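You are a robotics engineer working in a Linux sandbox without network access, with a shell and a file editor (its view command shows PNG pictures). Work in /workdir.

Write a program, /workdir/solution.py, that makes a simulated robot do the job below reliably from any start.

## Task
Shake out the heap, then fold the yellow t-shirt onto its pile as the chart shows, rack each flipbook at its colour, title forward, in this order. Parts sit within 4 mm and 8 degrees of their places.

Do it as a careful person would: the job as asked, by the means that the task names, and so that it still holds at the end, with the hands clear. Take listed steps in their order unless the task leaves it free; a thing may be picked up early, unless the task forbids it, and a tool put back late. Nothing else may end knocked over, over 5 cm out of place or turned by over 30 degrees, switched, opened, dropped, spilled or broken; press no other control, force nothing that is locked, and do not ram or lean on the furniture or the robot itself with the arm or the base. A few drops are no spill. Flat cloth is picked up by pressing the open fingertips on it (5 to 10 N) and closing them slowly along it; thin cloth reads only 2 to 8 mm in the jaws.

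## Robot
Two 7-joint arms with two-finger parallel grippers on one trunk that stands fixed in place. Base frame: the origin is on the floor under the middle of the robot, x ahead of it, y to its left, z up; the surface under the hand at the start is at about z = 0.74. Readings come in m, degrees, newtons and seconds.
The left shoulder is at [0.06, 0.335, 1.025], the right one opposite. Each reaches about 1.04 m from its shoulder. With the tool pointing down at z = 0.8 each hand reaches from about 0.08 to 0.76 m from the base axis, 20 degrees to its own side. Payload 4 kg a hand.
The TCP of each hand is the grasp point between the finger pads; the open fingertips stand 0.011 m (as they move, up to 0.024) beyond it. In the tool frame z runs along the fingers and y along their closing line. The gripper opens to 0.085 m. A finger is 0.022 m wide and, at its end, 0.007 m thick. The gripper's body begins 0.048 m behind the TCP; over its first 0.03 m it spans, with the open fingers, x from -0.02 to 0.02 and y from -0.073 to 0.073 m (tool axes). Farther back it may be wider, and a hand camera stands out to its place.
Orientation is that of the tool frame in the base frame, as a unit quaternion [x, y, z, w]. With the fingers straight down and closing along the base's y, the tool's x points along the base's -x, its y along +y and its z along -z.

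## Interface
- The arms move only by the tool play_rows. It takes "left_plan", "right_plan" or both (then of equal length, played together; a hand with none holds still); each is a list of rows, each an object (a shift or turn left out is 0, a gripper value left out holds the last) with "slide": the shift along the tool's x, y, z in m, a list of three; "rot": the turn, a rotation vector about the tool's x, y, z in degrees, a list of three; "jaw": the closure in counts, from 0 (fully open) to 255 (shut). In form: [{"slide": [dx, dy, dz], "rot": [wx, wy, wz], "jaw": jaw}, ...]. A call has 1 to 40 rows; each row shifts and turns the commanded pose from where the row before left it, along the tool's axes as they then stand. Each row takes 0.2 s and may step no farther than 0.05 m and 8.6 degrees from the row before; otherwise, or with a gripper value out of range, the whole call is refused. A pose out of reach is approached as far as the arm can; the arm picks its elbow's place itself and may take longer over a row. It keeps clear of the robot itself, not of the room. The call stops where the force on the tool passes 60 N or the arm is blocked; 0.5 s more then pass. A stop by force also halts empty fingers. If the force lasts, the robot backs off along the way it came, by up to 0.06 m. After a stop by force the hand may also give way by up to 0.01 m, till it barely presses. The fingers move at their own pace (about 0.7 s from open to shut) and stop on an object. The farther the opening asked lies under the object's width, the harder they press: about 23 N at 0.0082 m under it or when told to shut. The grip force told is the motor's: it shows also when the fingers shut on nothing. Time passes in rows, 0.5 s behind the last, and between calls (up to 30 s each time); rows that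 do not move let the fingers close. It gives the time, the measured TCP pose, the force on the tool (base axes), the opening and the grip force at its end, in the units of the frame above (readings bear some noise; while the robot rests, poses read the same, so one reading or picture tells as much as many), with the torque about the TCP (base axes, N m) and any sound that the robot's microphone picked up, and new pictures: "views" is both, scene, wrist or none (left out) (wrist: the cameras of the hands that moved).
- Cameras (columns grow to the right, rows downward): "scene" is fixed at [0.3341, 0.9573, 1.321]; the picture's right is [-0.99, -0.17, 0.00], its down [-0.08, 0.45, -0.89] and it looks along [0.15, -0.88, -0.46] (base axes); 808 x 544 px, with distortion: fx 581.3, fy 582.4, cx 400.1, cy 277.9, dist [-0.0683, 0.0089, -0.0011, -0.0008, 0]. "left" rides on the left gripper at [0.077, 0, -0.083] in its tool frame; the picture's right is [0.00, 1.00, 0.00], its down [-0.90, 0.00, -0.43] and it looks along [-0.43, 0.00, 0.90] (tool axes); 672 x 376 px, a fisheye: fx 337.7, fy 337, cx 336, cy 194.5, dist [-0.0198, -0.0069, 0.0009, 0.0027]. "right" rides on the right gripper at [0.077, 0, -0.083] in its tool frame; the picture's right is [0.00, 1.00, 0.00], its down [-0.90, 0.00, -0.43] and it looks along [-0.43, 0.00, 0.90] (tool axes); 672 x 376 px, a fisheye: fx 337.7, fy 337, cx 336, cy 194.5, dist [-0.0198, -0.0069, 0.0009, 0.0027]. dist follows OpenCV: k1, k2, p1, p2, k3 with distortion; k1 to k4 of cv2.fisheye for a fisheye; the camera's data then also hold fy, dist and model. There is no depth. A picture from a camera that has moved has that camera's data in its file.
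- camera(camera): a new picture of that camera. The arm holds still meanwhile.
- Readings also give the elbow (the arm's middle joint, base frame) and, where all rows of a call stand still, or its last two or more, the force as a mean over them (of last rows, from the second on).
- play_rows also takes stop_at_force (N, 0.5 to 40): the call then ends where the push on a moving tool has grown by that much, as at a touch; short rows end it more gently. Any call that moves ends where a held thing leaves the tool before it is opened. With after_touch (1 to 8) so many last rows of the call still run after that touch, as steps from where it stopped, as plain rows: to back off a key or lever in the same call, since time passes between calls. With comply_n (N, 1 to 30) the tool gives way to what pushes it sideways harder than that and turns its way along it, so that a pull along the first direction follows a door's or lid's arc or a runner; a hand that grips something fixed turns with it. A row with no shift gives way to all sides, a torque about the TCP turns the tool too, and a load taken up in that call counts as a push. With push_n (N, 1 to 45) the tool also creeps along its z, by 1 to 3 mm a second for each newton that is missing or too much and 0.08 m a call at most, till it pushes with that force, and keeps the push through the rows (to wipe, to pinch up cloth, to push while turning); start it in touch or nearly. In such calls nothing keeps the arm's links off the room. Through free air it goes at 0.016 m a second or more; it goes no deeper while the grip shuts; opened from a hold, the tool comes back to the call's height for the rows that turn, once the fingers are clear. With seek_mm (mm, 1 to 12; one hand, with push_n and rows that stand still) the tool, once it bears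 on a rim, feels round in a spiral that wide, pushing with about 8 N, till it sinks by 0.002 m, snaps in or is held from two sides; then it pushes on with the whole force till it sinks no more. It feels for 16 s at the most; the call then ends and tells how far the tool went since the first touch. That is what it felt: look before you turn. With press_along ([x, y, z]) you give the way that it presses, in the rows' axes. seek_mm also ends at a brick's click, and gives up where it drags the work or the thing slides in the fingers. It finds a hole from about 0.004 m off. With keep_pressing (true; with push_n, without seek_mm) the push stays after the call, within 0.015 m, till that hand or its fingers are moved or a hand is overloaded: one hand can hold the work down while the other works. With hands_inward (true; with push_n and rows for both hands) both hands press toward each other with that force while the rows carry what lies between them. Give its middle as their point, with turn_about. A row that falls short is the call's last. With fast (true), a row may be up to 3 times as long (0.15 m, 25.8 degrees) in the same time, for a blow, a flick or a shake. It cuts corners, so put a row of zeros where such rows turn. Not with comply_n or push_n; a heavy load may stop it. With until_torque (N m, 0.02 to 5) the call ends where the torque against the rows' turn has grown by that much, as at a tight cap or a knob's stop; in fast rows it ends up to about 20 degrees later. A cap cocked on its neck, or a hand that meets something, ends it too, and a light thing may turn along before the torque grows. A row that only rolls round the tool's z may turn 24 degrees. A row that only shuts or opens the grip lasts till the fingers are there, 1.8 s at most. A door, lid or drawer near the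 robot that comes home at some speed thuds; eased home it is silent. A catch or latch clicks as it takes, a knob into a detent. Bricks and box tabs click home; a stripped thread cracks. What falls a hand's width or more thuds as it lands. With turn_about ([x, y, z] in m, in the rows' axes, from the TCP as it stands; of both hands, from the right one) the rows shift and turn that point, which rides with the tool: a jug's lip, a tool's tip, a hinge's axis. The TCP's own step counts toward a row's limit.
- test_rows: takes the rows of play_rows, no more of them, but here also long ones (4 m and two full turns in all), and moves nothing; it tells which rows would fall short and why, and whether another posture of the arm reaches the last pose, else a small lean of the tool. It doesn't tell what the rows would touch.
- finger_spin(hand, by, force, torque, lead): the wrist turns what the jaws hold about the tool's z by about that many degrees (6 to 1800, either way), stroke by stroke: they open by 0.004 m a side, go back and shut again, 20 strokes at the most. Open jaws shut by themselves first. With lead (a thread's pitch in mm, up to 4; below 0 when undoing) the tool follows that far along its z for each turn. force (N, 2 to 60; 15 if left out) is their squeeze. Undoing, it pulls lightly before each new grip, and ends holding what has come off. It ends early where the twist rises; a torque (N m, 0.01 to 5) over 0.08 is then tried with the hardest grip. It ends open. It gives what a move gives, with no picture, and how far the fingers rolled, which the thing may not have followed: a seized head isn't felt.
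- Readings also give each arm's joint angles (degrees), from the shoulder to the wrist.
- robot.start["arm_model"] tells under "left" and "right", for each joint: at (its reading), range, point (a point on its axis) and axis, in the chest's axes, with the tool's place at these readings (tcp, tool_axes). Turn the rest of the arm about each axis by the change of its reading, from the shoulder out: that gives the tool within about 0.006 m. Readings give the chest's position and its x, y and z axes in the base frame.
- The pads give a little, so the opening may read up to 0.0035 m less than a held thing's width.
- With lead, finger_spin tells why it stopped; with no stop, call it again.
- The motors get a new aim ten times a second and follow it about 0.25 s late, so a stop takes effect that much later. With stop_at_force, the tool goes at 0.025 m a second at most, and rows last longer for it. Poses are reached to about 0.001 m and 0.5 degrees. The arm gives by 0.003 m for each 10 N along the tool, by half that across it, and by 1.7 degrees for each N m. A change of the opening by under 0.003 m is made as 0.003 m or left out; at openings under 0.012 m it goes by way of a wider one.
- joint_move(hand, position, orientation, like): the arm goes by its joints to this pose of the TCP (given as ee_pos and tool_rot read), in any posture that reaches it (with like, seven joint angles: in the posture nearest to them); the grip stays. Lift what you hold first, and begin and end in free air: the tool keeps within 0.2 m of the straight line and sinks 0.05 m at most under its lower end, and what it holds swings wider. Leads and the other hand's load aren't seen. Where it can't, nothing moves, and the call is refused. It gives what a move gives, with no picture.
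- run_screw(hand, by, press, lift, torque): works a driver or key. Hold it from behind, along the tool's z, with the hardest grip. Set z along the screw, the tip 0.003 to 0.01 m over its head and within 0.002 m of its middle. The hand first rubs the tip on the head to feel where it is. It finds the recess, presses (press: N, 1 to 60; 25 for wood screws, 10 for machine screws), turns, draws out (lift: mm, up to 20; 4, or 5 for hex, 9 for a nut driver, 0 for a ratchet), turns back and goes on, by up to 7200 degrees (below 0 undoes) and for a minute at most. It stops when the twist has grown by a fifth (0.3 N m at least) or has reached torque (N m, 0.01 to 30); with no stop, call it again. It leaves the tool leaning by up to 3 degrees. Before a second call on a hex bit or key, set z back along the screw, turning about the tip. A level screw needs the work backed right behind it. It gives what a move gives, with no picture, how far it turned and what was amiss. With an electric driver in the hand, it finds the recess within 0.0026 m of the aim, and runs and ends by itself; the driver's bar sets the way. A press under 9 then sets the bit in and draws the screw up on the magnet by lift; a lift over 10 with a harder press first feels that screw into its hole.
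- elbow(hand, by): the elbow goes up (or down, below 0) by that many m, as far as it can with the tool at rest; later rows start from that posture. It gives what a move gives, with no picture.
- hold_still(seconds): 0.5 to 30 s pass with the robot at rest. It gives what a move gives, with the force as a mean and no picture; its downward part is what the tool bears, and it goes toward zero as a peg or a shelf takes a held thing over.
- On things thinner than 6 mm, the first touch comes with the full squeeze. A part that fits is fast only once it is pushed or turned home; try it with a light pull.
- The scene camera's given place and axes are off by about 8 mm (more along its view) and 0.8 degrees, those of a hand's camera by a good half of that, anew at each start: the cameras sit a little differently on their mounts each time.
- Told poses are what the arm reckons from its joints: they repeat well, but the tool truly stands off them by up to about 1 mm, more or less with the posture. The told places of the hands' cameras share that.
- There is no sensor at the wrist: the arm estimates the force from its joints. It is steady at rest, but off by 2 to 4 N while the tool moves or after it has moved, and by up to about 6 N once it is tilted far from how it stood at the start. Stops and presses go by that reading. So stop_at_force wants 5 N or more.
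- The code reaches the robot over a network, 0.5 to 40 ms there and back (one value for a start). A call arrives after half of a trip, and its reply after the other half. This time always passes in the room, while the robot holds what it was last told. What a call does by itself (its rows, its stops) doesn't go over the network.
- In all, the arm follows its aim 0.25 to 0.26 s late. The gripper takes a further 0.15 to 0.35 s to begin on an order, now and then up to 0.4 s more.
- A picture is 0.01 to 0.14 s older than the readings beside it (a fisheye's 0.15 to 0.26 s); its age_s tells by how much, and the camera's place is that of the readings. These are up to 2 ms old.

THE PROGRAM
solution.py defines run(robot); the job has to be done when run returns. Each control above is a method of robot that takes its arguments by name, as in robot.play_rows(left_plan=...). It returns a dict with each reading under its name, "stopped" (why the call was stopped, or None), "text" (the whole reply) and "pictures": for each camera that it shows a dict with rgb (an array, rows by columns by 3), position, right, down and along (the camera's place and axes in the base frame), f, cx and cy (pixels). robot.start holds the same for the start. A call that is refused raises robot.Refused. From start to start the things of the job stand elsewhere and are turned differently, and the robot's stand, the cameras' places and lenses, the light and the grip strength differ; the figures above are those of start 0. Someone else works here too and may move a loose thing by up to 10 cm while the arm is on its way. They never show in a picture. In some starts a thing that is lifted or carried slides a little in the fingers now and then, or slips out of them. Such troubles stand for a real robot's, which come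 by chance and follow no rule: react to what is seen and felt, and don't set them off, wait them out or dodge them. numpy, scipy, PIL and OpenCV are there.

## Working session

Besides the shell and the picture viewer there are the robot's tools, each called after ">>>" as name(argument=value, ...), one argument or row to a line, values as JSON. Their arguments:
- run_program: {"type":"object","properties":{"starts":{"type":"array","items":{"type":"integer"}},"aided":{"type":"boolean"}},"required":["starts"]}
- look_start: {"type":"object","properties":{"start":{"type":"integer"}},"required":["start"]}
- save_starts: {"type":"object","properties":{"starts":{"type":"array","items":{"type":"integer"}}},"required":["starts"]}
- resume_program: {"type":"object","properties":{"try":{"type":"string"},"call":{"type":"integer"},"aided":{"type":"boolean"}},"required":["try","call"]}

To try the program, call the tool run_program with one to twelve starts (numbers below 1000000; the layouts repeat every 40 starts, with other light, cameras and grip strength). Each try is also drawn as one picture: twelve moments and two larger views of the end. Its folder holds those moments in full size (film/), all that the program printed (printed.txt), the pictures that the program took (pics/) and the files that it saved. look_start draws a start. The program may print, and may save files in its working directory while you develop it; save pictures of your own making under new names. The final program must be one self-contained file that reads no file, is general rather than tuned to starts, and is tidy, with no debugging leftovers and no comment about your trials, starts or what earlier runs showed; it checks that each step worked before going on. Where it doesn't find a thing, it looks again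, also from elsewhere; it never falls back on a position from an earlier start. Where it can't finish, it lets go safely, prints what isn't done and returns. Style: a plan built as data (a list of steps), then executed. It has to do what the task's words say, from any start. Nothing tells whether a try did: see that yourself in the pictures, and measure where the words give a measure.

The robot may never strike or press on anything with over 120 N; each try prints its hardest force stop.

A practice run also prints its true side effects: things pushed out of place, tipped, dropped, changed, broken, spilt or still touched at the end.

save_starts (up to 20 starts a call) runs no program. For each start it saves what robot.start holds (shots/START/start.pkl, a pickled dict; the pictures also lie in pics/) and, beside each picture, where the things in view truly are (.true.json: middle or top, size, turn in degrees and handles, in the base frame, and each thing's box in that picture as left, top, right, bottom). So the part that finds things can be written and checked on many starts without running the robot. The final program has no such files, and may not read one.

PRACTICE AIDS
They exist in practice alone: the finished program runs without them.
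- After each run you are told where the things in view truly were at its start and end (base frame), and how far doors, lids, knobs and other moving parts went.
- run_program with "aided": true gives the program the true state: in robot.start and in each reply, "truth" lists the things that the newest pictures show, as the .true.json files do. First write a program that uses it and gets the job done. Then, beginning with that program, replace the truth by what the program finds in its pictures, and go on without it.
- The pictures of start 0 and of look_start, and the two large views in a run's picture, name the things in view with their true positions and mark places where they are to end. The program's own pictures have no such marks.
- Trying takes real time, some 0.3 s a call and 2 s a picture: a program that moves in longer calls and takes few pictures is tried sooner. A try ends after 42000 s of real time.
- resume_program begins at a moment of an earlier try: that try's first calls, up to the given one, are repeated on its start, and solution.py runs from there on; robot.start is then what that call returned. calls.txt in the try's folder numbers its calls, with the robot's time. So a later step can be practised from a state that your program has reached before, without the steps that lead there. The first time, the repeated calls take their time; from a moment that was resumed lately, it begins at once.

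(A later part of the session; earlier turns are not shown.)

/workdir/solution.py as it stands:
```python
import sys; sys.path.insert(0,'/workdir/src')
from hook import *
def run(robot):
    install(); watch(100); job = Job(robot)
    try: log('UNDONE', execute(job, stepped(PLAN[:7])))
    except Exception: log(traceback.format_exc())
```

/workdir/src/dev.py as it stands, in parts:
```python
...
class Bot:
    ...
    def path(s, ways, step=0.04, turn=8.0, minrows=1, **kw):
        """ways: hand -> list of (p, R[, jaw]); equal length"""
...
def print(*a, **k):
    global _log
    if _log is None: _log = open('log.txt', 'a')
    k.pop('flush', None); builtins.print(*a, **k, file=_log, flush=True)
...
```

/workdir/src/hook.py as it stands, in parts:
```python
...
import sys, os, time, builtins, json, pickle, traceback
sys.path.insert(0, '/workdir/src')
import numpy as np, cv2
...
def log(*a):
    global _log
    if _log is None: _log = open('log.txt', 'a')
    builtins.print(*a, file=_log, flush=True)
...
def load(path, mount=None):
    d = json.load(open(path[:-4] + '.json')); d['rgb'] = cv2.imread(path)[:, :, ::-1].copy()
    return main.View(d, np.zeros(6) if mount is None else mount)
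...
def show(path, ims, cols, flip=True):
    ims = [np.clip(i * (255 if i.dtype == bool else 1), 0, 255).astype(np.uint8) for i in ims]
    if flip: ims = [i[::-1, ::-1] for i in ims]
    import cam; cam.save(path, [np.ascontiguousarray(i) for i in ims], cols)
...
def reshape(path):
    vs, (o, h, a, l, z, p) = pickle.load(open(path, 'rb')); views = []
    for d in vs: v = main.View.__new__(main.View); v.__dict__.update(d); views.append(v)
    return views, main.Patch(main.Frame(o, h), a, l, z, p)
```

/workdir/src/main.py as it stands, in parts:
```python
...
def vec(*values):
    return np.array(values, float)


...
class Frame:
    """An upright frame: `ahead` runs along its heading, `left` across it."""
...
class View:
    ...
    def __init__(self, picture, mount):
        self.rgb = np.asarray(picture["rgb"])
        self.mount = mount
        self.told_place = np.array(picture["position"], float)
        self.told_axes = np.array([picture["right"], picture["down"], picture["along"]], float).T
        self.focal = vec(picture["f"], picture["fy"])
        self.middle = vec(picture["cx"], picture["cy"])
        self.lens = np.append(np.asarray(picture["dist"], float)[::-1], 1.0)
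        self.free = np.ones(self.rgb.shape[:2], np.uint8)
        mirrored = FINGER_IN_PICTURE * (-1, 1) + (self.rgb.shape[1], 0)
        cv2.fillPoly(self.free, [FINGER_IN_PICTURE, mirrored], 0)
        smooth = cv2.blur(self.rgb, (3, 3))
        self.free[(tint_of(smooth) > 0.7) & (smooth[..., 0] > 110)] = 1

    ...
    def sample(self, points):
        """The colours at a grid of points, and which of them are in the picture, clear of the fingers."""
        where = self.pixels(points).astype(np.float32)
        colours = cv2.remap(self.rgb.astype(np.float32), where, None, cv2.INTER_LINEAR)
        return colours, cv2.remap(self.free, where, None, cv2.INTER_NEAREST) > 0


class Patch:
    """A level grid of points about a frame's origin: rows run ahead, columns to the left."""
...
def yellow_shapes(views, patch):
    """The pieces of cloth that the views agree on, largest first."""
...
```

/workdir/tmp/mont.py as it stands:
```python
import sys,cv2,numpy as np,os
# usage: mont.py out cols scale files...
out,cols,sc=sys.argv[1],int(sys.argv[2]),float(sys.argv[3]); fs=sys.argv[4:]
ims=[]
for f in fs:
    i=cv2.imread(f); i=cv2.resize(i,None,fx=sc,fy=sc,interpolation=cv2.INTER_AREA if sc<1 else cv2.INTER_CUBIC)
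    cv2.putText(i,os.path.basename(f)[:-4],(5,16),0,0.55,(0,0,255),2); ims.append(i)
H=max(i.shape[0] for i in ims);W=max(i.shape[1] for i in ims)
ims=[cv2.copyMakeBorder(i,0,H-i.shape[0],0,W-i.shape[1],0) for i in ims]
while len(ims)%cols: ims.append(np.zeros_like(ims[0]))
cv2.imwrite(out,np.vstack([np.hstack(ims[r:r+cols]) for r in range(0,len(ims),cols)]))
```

```bash
cd /workdir; for s in 39 7 6 1 2 28 31 13; do echo "== $s"; grep -vE "^([0-9]+ |  )" runs/023_start$s/log.txt | grep -vE "^(STEP|left mount|right mount)" | cut -c1-170; done; tail -12 runs/023_start39/log.txt | cut -c1-200; python3 tmp/mont.py tmp/m.png 4 1.4 $(for s in 7 6 1 2 28 31 13; do ls runs/023_start$s/o*.png | tail -1; done)
```

```text
== 39
Trouble at 'find the rack': the left hand fell short of its place
Trouble at 'find the rack': the left hand fell short of its place
UNDONE ['find the rack', 'find the pile', 'shake the shirt out and spread it face down', 'fold the left side in', 'fold the right side in', 'fold the hem up', 'turn the s
== 7
pile [ 0.417  -0.4292  0.    ] 5.0 0.21800000000000008 0.18100000000000008
hem miss 0.03506521558159493
hem miss 0.006292204135099417
flat? 0.29204035060407924 [-0.006  0.002] [0.161 0.161] [0.159 0.157 0.    0.   ] [ 0.3732 -0.0923  0.    ] 0.022678725165526936
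hem miss 0.004586500883777939
flat? 0.4320309883345218 [0.028 0.022] [0.202 0.196] [0.156 0.158 0.159 0.157] [ 0.2953 -0.0785  0.    ] -0.17148816170962883
print share [np.float64(0.0), np.float64(0.0)]
edges 1 0.18 0.091 [0.09  0.086 0.086 0.118 0.145]
edges 1 0.18 0.091 [0.09  0.086 0.088 0.08  0.061]
edges -1 0.188 0.095 [0.09  0.09  0.096 0.12  0.147]
edges -1 0.188 0.095 [0.09  0.09  0.096 0.088 0.071]
packet [ 0.4122 -0.0826  0.    ] -0.17148816170962883 0.22213069889292067 0.1880350742684015 0.8922542757681291
stacked [-0.116 -0.111] [0.122 0.108]
UNDONE []
== 6
pile [ 0.4356 -0.3582  0.    ] 9.5 0.22000000000000008 0.18300000000000008
hem miss 0.03444281599004886
hem miss 0.007355858384674332
flat? 0.29456412723444897 [-0.014  0.007] [0.162 0.162] [0.161 0.162 0.    0.   ] [ 0.382 -0.003  0.   ] -2.7991043315870865
hem miss 0.003359923361855975
flat? 0.43618139139688067 [0.028 0.026] [0.195 0.194] [0.159 0.16  0.159 0.158] [ 0.2929 -0.0086  0.    ] 1.7112724921629971
print share [np.float64(0.0), np.float64(0.0)]
edges 1 0.174 0.091 [0.088 0.087 0.088 0.121 0.149]
edges 1 0.174 0.091 [0.088 0.089 0.092 0.085 0.075]
edges -1 0.182 0.093 [0.094 0.1   0.107 0.113 0.124]
edges -1 0.182 0.093 [0.092 0.096 0.094 0.073 0.05 ]
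packet [ 0.4143 -0.0114  0.    ] 3.211272492162997 0.22939498731112998 0.1947036968155848 0.8741705733990303
stacked [-0.133 -0.098] [0.109 0.103]
UNDONE []
== 1
pile [ 0.569  -0.3468  0.    ] -6.5 0.2180000000000001 0.18000000000000005
hem miss 0.03520313709548817
hem miss 0.007360708856107966
flat? 0.2868848875193212 [-0.018  0.013] [0.162 0.162] [0.162 0.159 0.    0.   ] [0.5434 0.0047 0.    ] -9.15511105013468
hem miss 0.004592343286876801
flat? 0.4334457630412049 [0.025 0.025] [0.22 0.21] [0.16  0.158 0.16  0.158] [0.4432 0.0086 0.    ] 0.2660610013793314
print share [np.float64(0.0), np.float64(0.0)]
edges 1 0.195 0.091 [0.089 0.088 0.086 0.09  0.123]
edges 1 0.195 0.091 [0.089 0.088 0.082 0.068 0.055]
edges -1 0.2 0.097 [0.093 0.096 0.094 0.121 0.145]
edges -1 0.2 0.097 [0.095 0.096 0.096 0.092 0.087]
packet [ 0.5675 -0.0038  0.    ] -0.7339389986206686 0.2195208157944751 0.18039513001033192 0.9027161915391035
stacked [-0.121 -0.1  ] [0.116 0.104]
UNDONE []
== 2
pile [ 0.3588 -0.5389  0.    ] -0.5 0.21900000000000008 0.18200000000000005
hem miss 0.03490752393575727
hem miss 0.006767262110765624
flat? 0.3082713332826062 [-0.011  0.005] [0.16 0.16] [0.161 0.161 0.    0.   ] [ 0.3294 -0.164   0.    ] -4.554064750680112
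hem miss 0.006218440557628406
flat? 0.43493567007720657 [0.021 0.027] [0.201 0.199] [0.16  0.159 0.161 0.162] [ 0.2436 -0.1692  0.    ] 2.218848879798893
print share [np.float64(0.0), np.float64(0.0)]
edges 1 0.19 0.091 [0.088 0.086 0.086 0.102 0.133]
edges 1 0.19 0.091 [0.088 0.086 0.086 0.083 0.082]
edges -1 0.184 0.096 [0.097 0.097 0.103 0.124 0.156]
edges -1 0.184 0.096 [0.095 0.097 0.1   0.096 0.083]
packet [ 0.3605 -0.1647  0.    ] -0.2811511202011072 0.2225370964970223 0.21180116793304182 0.8564587785788392
stacked [-0.126 -0.103] [0.116 0.112]
UNDONE []
== 28
pile [ 0.5503 -0.2961  0.    ] -2.5 0.21930330148978935 0.1821766488674794
hem miss 0.0333497869057817
hem miss 0.006255339569751196
flat? 0.28466532943227285 [-0.013  0.005] [0.161 0.162] [0.159 0.158 0.    0.   ] [0.4802 0.0149 0.    ] -5.307139257938687
hem miss 0.00973876118882975
flat? 0.431662760013883 [0.023 0.021] [0.202 0.196] [0.153 0.153 0.15  0.149] [0.3903 0.0241 0.    ] 0.8040772750165499
print share [np.float64(0.0), np.float64(0.0)]
edges 1 0.176 0.091 [0.088 0.085 0.088 0.114 0.141]
edges 1 0.176 0.091 [0.088 0.087 0.088 0.087 0.071]
edges -1 0.172 0.094 [0.092 0.095 0.098 0.116 0.133]
edges -1 0.172 0.094 [0.092 0.095 0.096 0.089 0.071]
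packet [0.5096 0.0235 0.    ] -2.69592272498345 0.21468155641696335 0.1937135158452677 0.8964400372072973
stacked [-0.119 -0.102] [0.116 0.106]
UNDONE []
== 31
pile [ 0.5822 -0.4978  0.    ] -1.0 0.22000000000000008 0.18300000000000008
hem miss 0.035394805492357614
hem miss 0.005325323884796725
flat? 0.29674636159700357 [-0.006  0.007] [0.162 0.161] [0.159 0.158 0.    0.   ] [ 0.5349 -0.1107  0.    ] -5.670568835085321
hem miss 0.0024968210532019313
flat? 0.43745680225857947 [0.025 0.023] [0.206 0.199] [0.157 0.155 0.156 0.155] [ 0.4354 -0.1211  0.    ] 1.1592458166455504
print share [np.float64(0.0), np.float64(0.0)]
edges 1 0.19 0.091 [0.085 0.085 0.086 0.1   0.146]
edges 1 0.19 0.091 [0.085 0.086 0.09  0.092 0.08 ]
edges -1 0.189 0.094 [0.101 0.099 0.098 0.126 0.154]
edges -1 0.189 0.094 [0.101 0.099 0.1   0.098 0.08 ]
packet [ 0.5544 -0.1259  0.    ] 0.15924581664555038 0.22192132045395216 0.20211039419899937 0.8993903363704427
stacked [-0.124 -0.103] [0.115 0.107]
UNDONE []
== 13
pile [ 0.5077 -0.4457  0.    ] -1.0 0.2190000000000001 0.1810000000000001
hem miss 0.03514431663773569
hem miss 0.006646426173835468
flat? 0.29519820649359024 [-0.008  0.004] [0.161 0.161] [0.16  0.159 0.    0.   ] [ 0.4284 -0.0688  0.    ] -3.2565637471279936
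hem miss 0.0036150251972718785
flat? 0.4333532229467285 [0.024 0.025] [0.193 0.201] [0.158 0.157 0.156 0.157] [ 0.3436 -0.0731  0.    ] 1.3630268494075954
print share [np.float64(0.0), np.float64(0.0)]
edges 1 0.184 0.091 [0.086 0.086 0.088 0.105 0.146]
edges 1 0.184 0.091 [0.086 0.086 0.09  0.094 0.086]
edges -1 0.19 0.094 [0.085 0.088 0.092 0.109 0.146]
edges -1 0.19 0.094 [0.085 0.088 0.092 0.088 0.075]
packet [ 0.4607 -0.0772  0.    ] -0.13697315059240456 0.22191330293483322 0.20612850537267874 0.8972806190640891
stacked [-0.122 -0.125] [0.123 0.111]
UNDONE []
32 hold_still  settle<calibrate_over<survey_rack<execute<run t 72.0 real 4  
33 camera left look<calibrate_over<survey_rack<execute<run t 72.0 real 2  
       TRUTH {'centre': [0.721, -0.231, 0.774], 'corners': [[0.62, -0.208, 0.742], [0.798, -0.334, 0.746], [0.829, -0.251, 0.753], [0.731, -0.122, 0.749]], 'top_z': 0.86, 'own_corners': [[0.791, -0.23
   REFUSED joint_move travel<calibrate_over<survey_rack<execute<run joint_move was refused: it found no way there; nothing moved
34 play_rows  follow<move<travel<calibrate_over<survey_rack t 73.4 real 5  {'left hand out of reach, approached as far as the arm can': 'row 4 (row 4: the arm would meet the other arm; short by 0.004 
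       l [0.4211 0.326  0.9514] F [2.9, -1.1, 0.0] op 0.0852 0.0 q [41, 19, 12, 117, 40, 60, -105]
Trouble at 'find the rack': the left hand fell short of its place
35 play_rows  jaws<let_go<execute<run t 74.1 real 2  
       l [0.4206 0.3264 0.9507] F [2.6, -1.2, -0.5] op 0.0852 0.1 q [41, 19, 12, 117, 40, 60, -105]
36 play_rows  jaws<let_go<execute<run t 74.8 real 2  
       r [0.3747 0.0338 1.0814] F [-0.5, -0.6, 0.3] op 0.0852 0.0 q [52, 23, 5, 70, -2, 86, 133]
UNDONE ['find the rack', 'find the pile', 'shake the shirt out and spread it face down', 'fold the left side in', 'fold the right side in', 'fold the hem up', 'turn the shirt over onto its pile']
```

View /workdir/tmp/m.png

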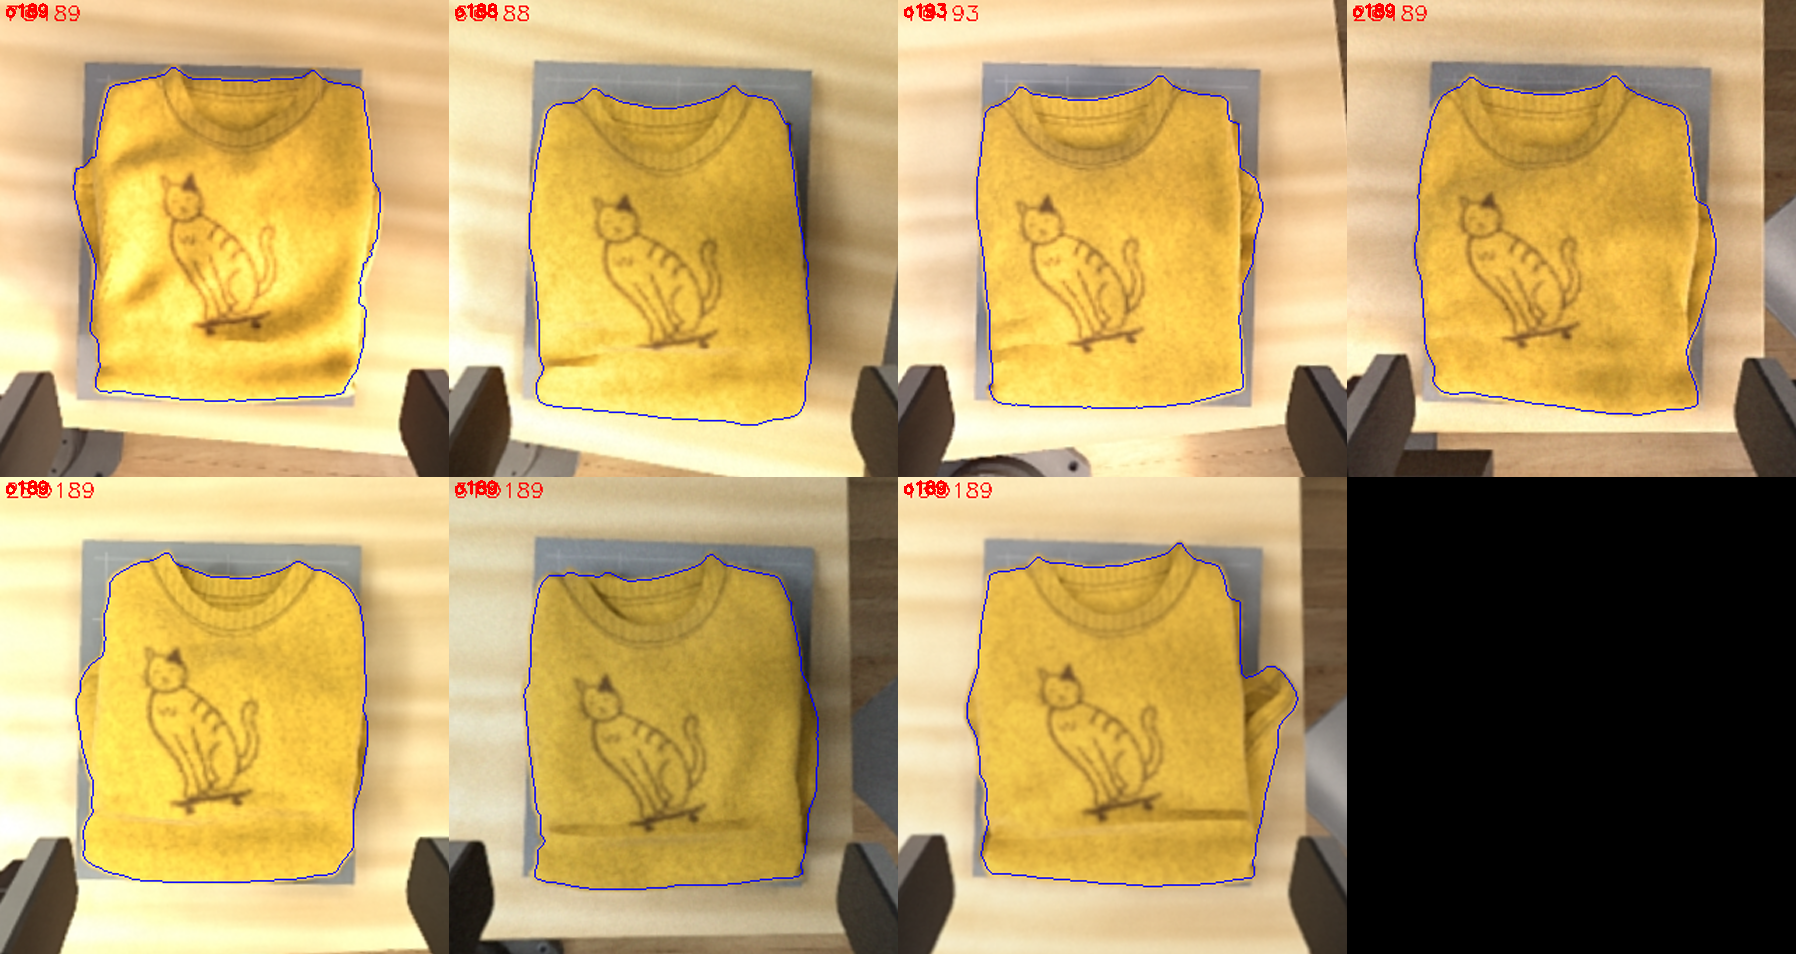

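```bash
cd /workdir; ls runs/023_start13/*.png runs/023_start13/*.jpg | xargs -n1 basename | tr '\n' ' '; cat > tmp/t7.py <<'E'
import sys; sys.path.insert(0,'/workdir/src')
from hook import *
import glob
run=sys.argv[1]; starts=sys.argv[2].split(','); idx=list(map(int,sys.argv[3].split(','))); hw=float(sys.argv[4]); hl=float(sys.argv[5]); res=float(sys.argv[6])
ims=[]
for i in idx:
  for s in starts:
    f=sorted(glob.glob(f'runs/{run}_start{s}/v*.pkl'))[i]; views,patch=reshape(f)
    sh=yellow_shapes(views,patch); c=sh[0].centre if sh else patch.frame.origin
    p=Patch(Frame(c),hl,hw,patch.z,res); im=views[0].sample(p.points)[0]
    g=im.mean(2); im=im+1.5*(g-cv2.GaussianBlur(g,(0,0),4))[...,None]
    im=np.clip(im*min(1,215/np.percentile(im[...,0],70)),0,255).astype(np.uint8)[::-1,::-1].copy(); cv2.putText(im,s+' '+f[-7:-4],(3,14),0,0.5,(255,0,0),1); ims.append(im)
show('tmp/m.png',ims,int(sys.argv[7]) if len(sys.argv)>7 else len(starts),flip=False)
E
python3 tmp/t7.py 023 7,6,1,2,28,31,13 -3,-2 0.13 0.235 0.001
```

```text
film.png o024.png o042.png o045.png o051.png o064.png o085.png o105.png o119.png o133.png o145.png o157.png o160.png o174.png o189.png s057_shake_out_pinch.jpg s059_shake_out_carry.jpg s062_shake_out_carry.jpg s070_shake_out_pinch.jpg s072_hang_and_lay_carry.jpg s075_hang_and_lay_carry.jpg s078_hang_and_lay_release.jpg s090_lay_by_hem_pinch.jpg s092_lay_by_hem_carry.jpg s095_lay_by_hem_carry.jpg s098_lay_by_hem_release.jpg s110_fold_over_pinch.jpg s112_fold_over_carry.jpg s115_fold_over_release.jpg s124_fold_over_pinch.jpg s126_fold_over_carry.jpg s129_fold_over_release.jpg s137_fold_over_pinch.jpg s139_fold_over_carry.jpg s142_fold_over_release.jpg s149_fold_over_pinch.jpg s151_fold_over_carry.jpg s154_fold_over_release.jpg s165_fold_hem_pinch.jpg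 s167_fold_hem_carry.jpg s170_fold_hem_release.jpg s179_stack_shirt_pinch.jpg s181_stack_shirt_carry.jpg s185_stack_shirt_release.jpg 
```

View /workdir/tmp/m.png

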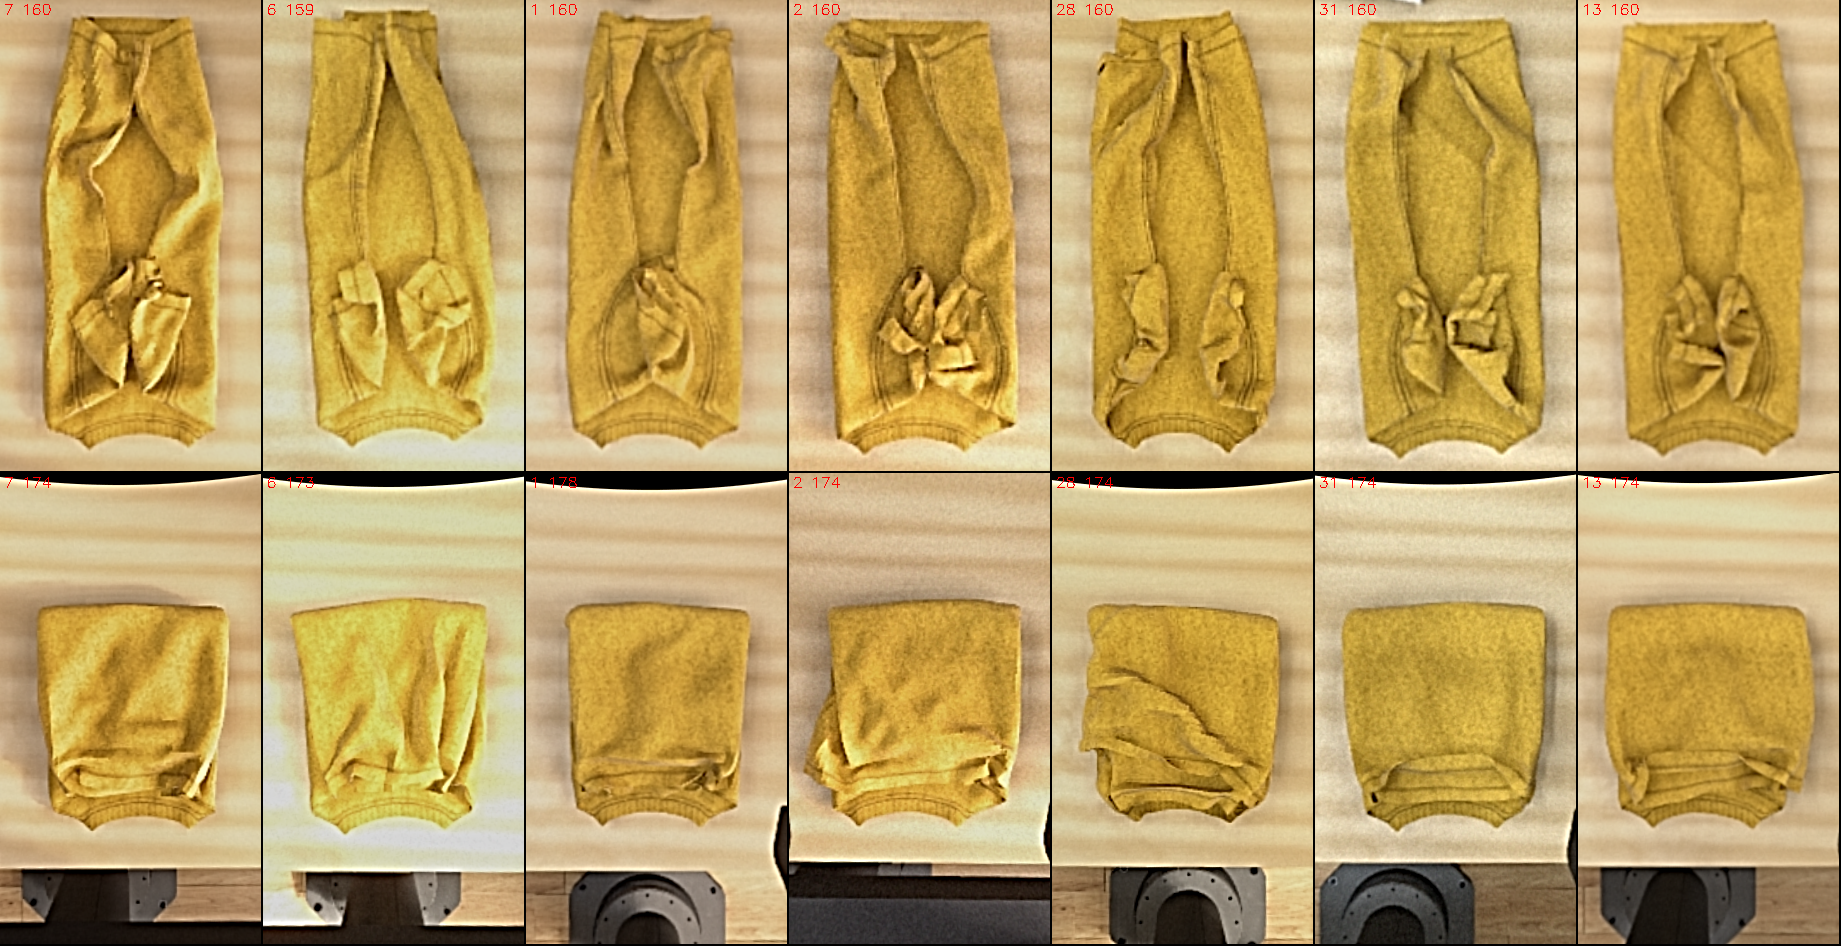

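```bash
cd /workdir; cat > tmp/t8.py <<'E'
import sys; sys.path.insert(0,'/workdir/src')
from hook import *
import glob, re
# crop scene pictures round the right/left hand: run starts pattern
run=sys.argv[1]; starts=sys.argv[2].split(','); pats=sys.argv[3].split(','); half=float(sys.argv[4]); size=int(sys.argv[5])
ims=[]
for pat in pats:
  for s in starts:
    pt,_,ix=pat.partition(':')
    fs=sorted(glob.glob(f'runs/{run}_start{s}/s*{pt}*.jpg')); f=fs[int(ix or -1)]; n=int(os.path.basename(f)[1:4])
    L=open(f'runs/{run}_start{s}/log.txt').read(); m=re.search(r"\n%d camera scene[^\n]*\n\s+TRUTH (\{.*\})"%n,L)
    d=json.load(open(sorted(glob.glob(f'runs/{run}_start{s}/pics/*scene.json'))[0]))
    if m: c=vec(*eval(m.group(1))['centre'])
    else:
        c=vec(*map(float,re.findall(r"\n\s+[lr] \[(.*?)\]",L[:L.index('\n%d camera scene'%n)])[-1].split()))
    A=np.array([d['right'],d['down'],d['along']]); q=A@(c-d['position']); u,v=d['cx']+d['f']*q[0]/q[2],d['cy']+d['f']*q[1]/q[2]; r=d['f']*half/q[2]
    im=cv2.imread(f)[:,:,::-1]; k=size/(2*r)
    im=cv2.warpAffine(im,np.array([[k,0,size/2-k*u],[0,k,size*0.42-k*v]]),(size,int(size*0.8)),flags=cv2.INTER_CUBIC); cv2.putText(im,f'{s} {n}',(3,14),0,0.5,(255,0,0),1); ims.append(im)
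show('tmp/m.png',ims,int(sys.argv[6]) if len(sys.argv)>6 else len(starts),flip=False)
E
python3 tmp/t8.py 023 7,6,2,28,13 stack_shirt_pinch,stack_shirt_carry,stack_shirt_release 0.22 380
```

```text
(no output)
```

View /workdir/tmp/m.png

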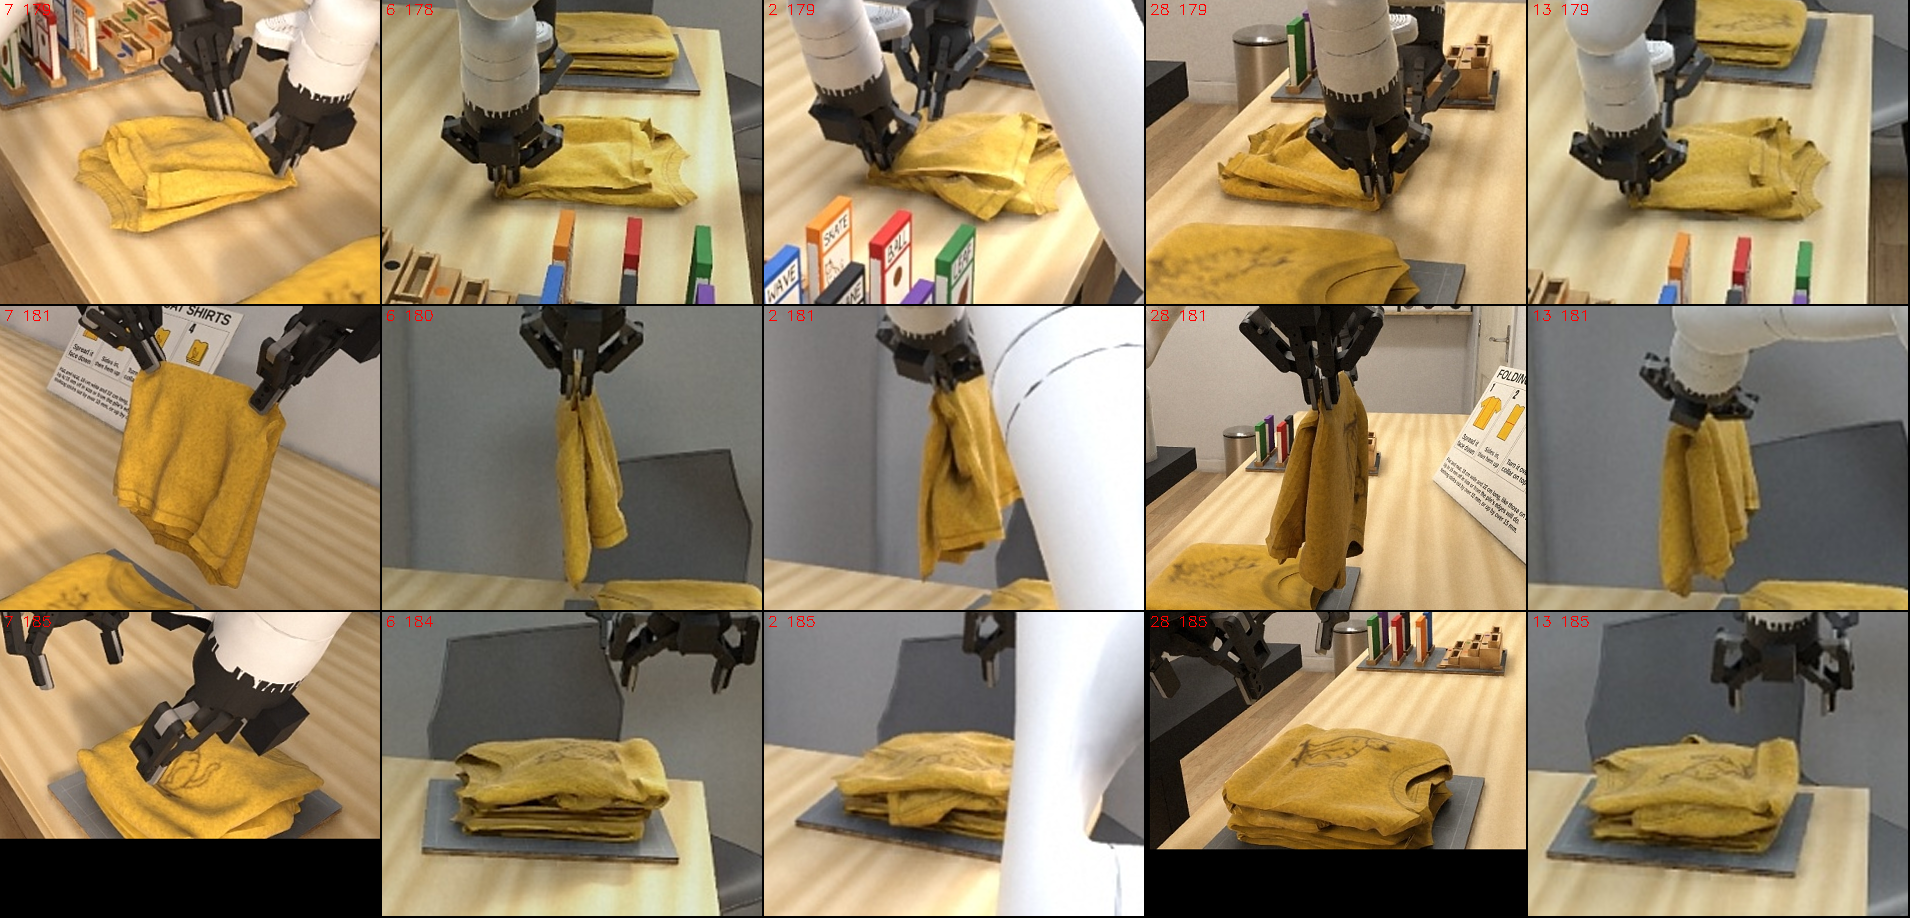

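```bash
cd /workdir; python3 - <<'E'
import re,collections
for s in (7,6,1,2,28,31,13):
    L=open(f'runs/023_start{s}/log.txt').read()
    out=[]
    for m in re.finditer(r"\n(\d+) camera (\w+) (\S+)[^\n]*\n\s+TRUTH (\{.*\})",L):
        t=eval(m.group(4))
        if m.group(2)!='scene' and int(m.group(1))>100: out.append((int(m.group(1)),t['top_z'],t['lies_open']))
    print(s,out); print('   ',t)
L=open('runs/023_start7/log.txt').read().split('\n'); t0=0; T=collections.defaultdict(lambda:[0,0])
for l in L:
    m=re.match(r'(\d+) (\w+) (\w*) (\S+) t (\S+) real (\d+)',l)
    if m:
        k=m.group(2)+':'+m.group(4).split('<')[min(1,len(m.group(4).split('<'))-1)]; T[k][0]+=float(m.group(5))-t0; T[k][1]+=int(m.group(6)); t0=float(m.group(5))
for k,v in sorted(T.items(),key=lambda x:-x[1][1]): print(k,round(v[0]),v[1])
E
```

```text
7 [(102, 0.769, 0.92), (105, 0.769, 0.92), (119, 0.784, 0.74), (133, 0.775, 0.69), (145, 0.776, 0.51), (157, 0.776, 0.48), (160, 0.776, 0.48), (174, 0.785, 0.27), (189, 0.824, 0.33)]
    {'centre': [0.409, -0.434, 0.803], 'corners': [[0.303, -0.348, 0.811], [0.316, -0.53, 0.805], [0.534, -0.521, 0.794], [0.521, -0.335, 0.796]], 'top_z': 0.824, 'own_corners': [[0.461, -0.348, 0.802], [0.483, -0.516, 0.795], [0.437, -0.48, 0.81], [0.453, -0.389, 0.793]], 'lies_open': 0.33, 'neck': [0.536, -0.432, 0.79]}
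6 [(102, 0.773, 0.9), (105, 0.773, 0.9), (118, 0.777, 0.74), (132, 0.774, 0.69), (144, 0.775, 0.54), (156, 0.78, 0.47), (159, 0.78, 0.47), (173, 0.786, 0.28), (188, 0.833, 0.29)]
    {'centre': [0.408, -0.358, 0.808], 'corners': [[0.306, -0.285, 0.806], [0.329, -0.466, 0.806], [0.548, -0.411, 0.797], [0.513, -0.252, 0.798]], 'top_z': 0.833, 'own_corners': [[0.46, -0.288, 0.795], [0.476, -0.407, 0.792], [0.443, -0.397, 0.808], [0.413, -0.278, 0.808]], 'lies_open': 0.29, 'neck': [0.53, -0.334, 0.792]}
1 [(102, 0.765, 0.94), (105, 0.765, 0.94), (117, 0.782, 0.73), (129, 0.777, 0.68), (143, 0.784, 0.51), (157, 0.784, 0.47), (160, 0.784, 0.47), (178, 0.785, 0.26), (193, 0.832, 0.29)]
    {'centre': [0.55, -0.339, 0.806], 'corners': [[0.455, -0.42, 0.807], [0.661, -0.435, 0.8], [0.675, -0.259, 0.793], [0.464, -0.249, 0.812]], 'top_z': 0.832, 'own_corners': [[0.619, -0.295, 0.808], [0.599, -0.448, 0.804], [0.593, -0.371, 0.804], [0.576, -0.325, 0.805]], 'lies_open': 0.29, 'neck': [0.673, -0.338, 0.793]}
2 [(102, 0.773, 0.92), (105, 0.773, 0.92), (119, 0.776, 0.73), (133, 0.784, 0.7), (145, 0.784, 0.55), (157, 0.784, 0.51), (160, 0.784, 0.51), (174, 0.787, 0.29), (189, 0.827, 0.31)]
    {'centre': [0.339, -0.531, 0.805], 'corners': [[0.242, -0.621, 0.817], [0.453, -0.617, 0.797], [0.462, -0.439, 0.789], [0.253, -0.443, 0.801]], 'top_z': 0.827, 'own_corners': [[0.397, -0.432, 0.77], [0.382, -0.594, 0.803], [0.393, -0.566, 0.792], [0.382, -0.503, 0.792]], 'lies_open': 0.31, 'neck': [0.465, -0.517, 0.793]}
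28 [(102, 0.765, 0.88), (105, 0.765, 0.88), (117, 0.783, 0.72), (129, 0.784, 0.67), (143, 0.784, 0.53), (157, 0.784, 0.5), (160, 0.784, 0.5), (174, 0.799, 0.26), (189, 0.83, 0.29)]
    {'centre': [0.532, -0.292, 0.806], 'corners': [[0.44, -0.372, 0.811], [0.634, -0.39, 0.803], [0.652, -0.22, 0.799], [0.458, -0.19, 0.807]], 'top_z': 0.83, 'own_corners': [[0.601, -0.226, 0.792], [0.575, -0.374, 0.8], [0.574, -0.337, 0.81], [0.543, -0.258, 0.818]], 'lies_open': 0.29, 'neck': [0.65, -0.303, 0.796]}
31 [(102, 0.778, 0.92), (105, 0.778, 0.92), (119, 0.787, 0.74), (133, 0.788, 0.71), (145, 0.779, 0.56), (157, 0.779, 0.52), (160, 0.779, 0.52), (174, 0.78, 0.28), (189, 0.828, 0.31)]
    {'centre': [0.563, -0.494, 0.804], 'corners': [[0.468, -0.404, 0.811], [0.468, -0.587, 0.811], [0.683, -0.576, 0.797], [0.68, -0.405, 0.799]], 'top_z': 0.828, 'own_corners': [[0.636, -0.427, 0.801], [0.633, -0.557, 0.803], [0.593, -0.53, 0.802], [0.598, -0.468, 0.805]], 'lies_open': 0.31, 'neck': [0.683, -0.477, 0.792]}
13 [(102, 0.772, 0.92), (105, 0.772, 0.92), (119, 0.778, 0.74), (133, 0.78, 0.71), (145, 0.781, 0.54), (157, 0.781, 0.51), (160, 0.781, 0.51), (174, 0.783, 0.29), (189, 0.827, 0.33)]
    {'centre': [0.488, -0.442, 0.804], 'corners': [[0.404, -0.342, 0.8], [0.393, -0.535, 0.8], [0.617, -0.518, 0.795], [0.612, -0.351, 0.799]], 'top_z': 0.827, 'own_corners': [[0.563, -0.352, 0.786], [0.535, -0.563, 0.791], [0.522, -0.491, 0.797], [0.535, -0.405, 0.802]], 'lies_open': 0.33, 'neck': [0.618, -0.437, 0.792]}
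play_rows:carry 36 1001
play_rows:pinch 43 990
play_rows:release 28 400
play_rows:dash 8 257
joint_move:look_down 81 220
joint_move:pinch 45 190
play_rows:press_and_pinch 5 153
joint_move:calibrate_over 46 144
play_rows:move 5 117
play_rows:stack_shirt 3 75
joint_move:park 29 71
hold_still:look_down 18 53
hold_still:calibrate_over 10 34
camera:look_down 0 31
camera:fold_side 0 26
camera:calibrate_over 0 23
camera:spread_shirt 0 23
camera:execute 0 13
camera:shake_out 0 9
```

View /workdir/runs/023_start31/film.png

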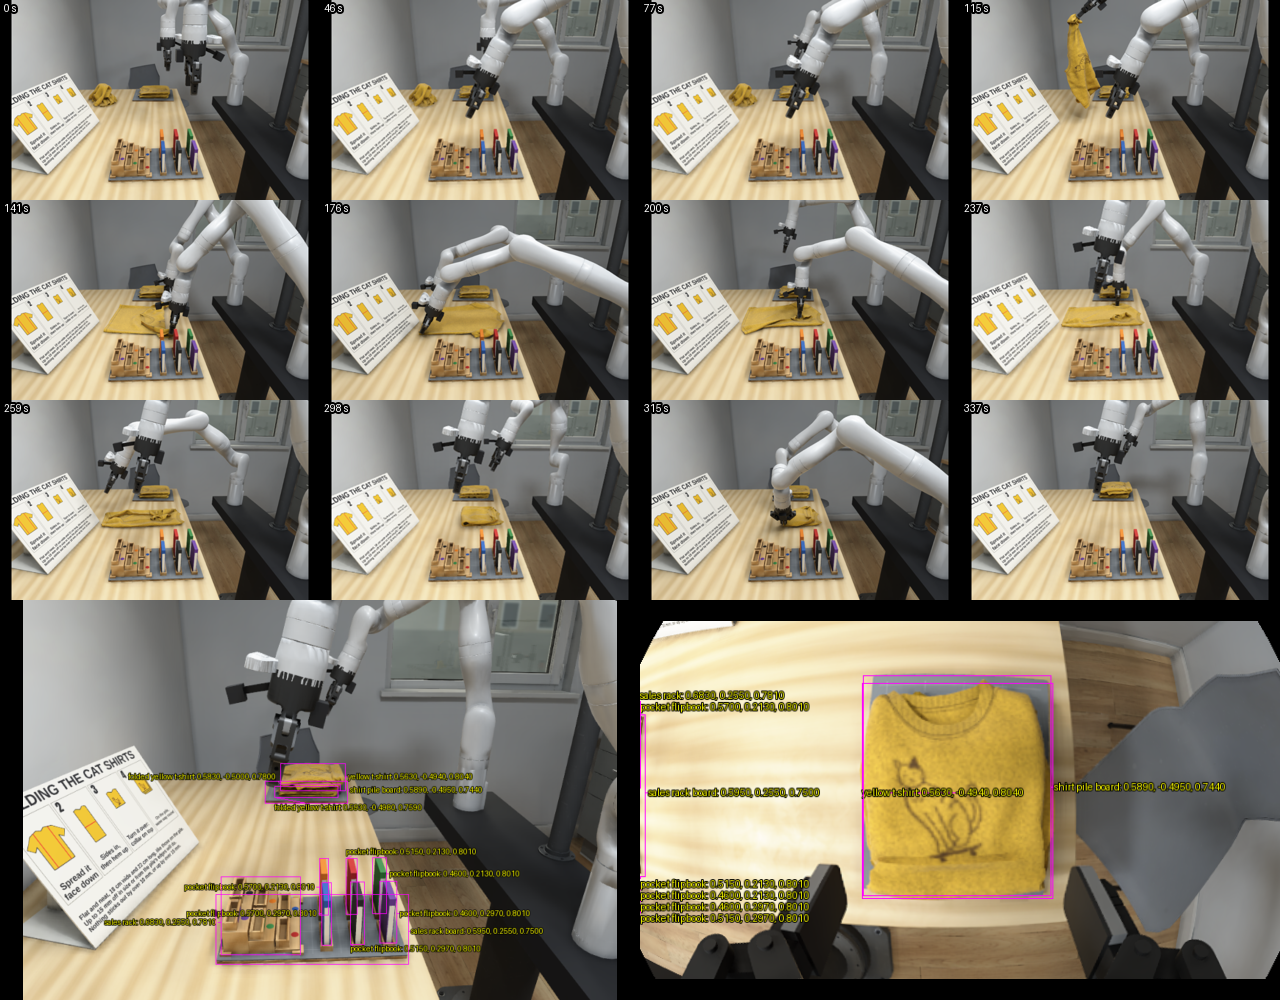

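```bash
cd /workdir; python3 tmp/t7.py 023 7,6,1,2,28,31,13 -8,-7,-6,-5 0.2 0.235 0.0015
```

```text
(no output)
```

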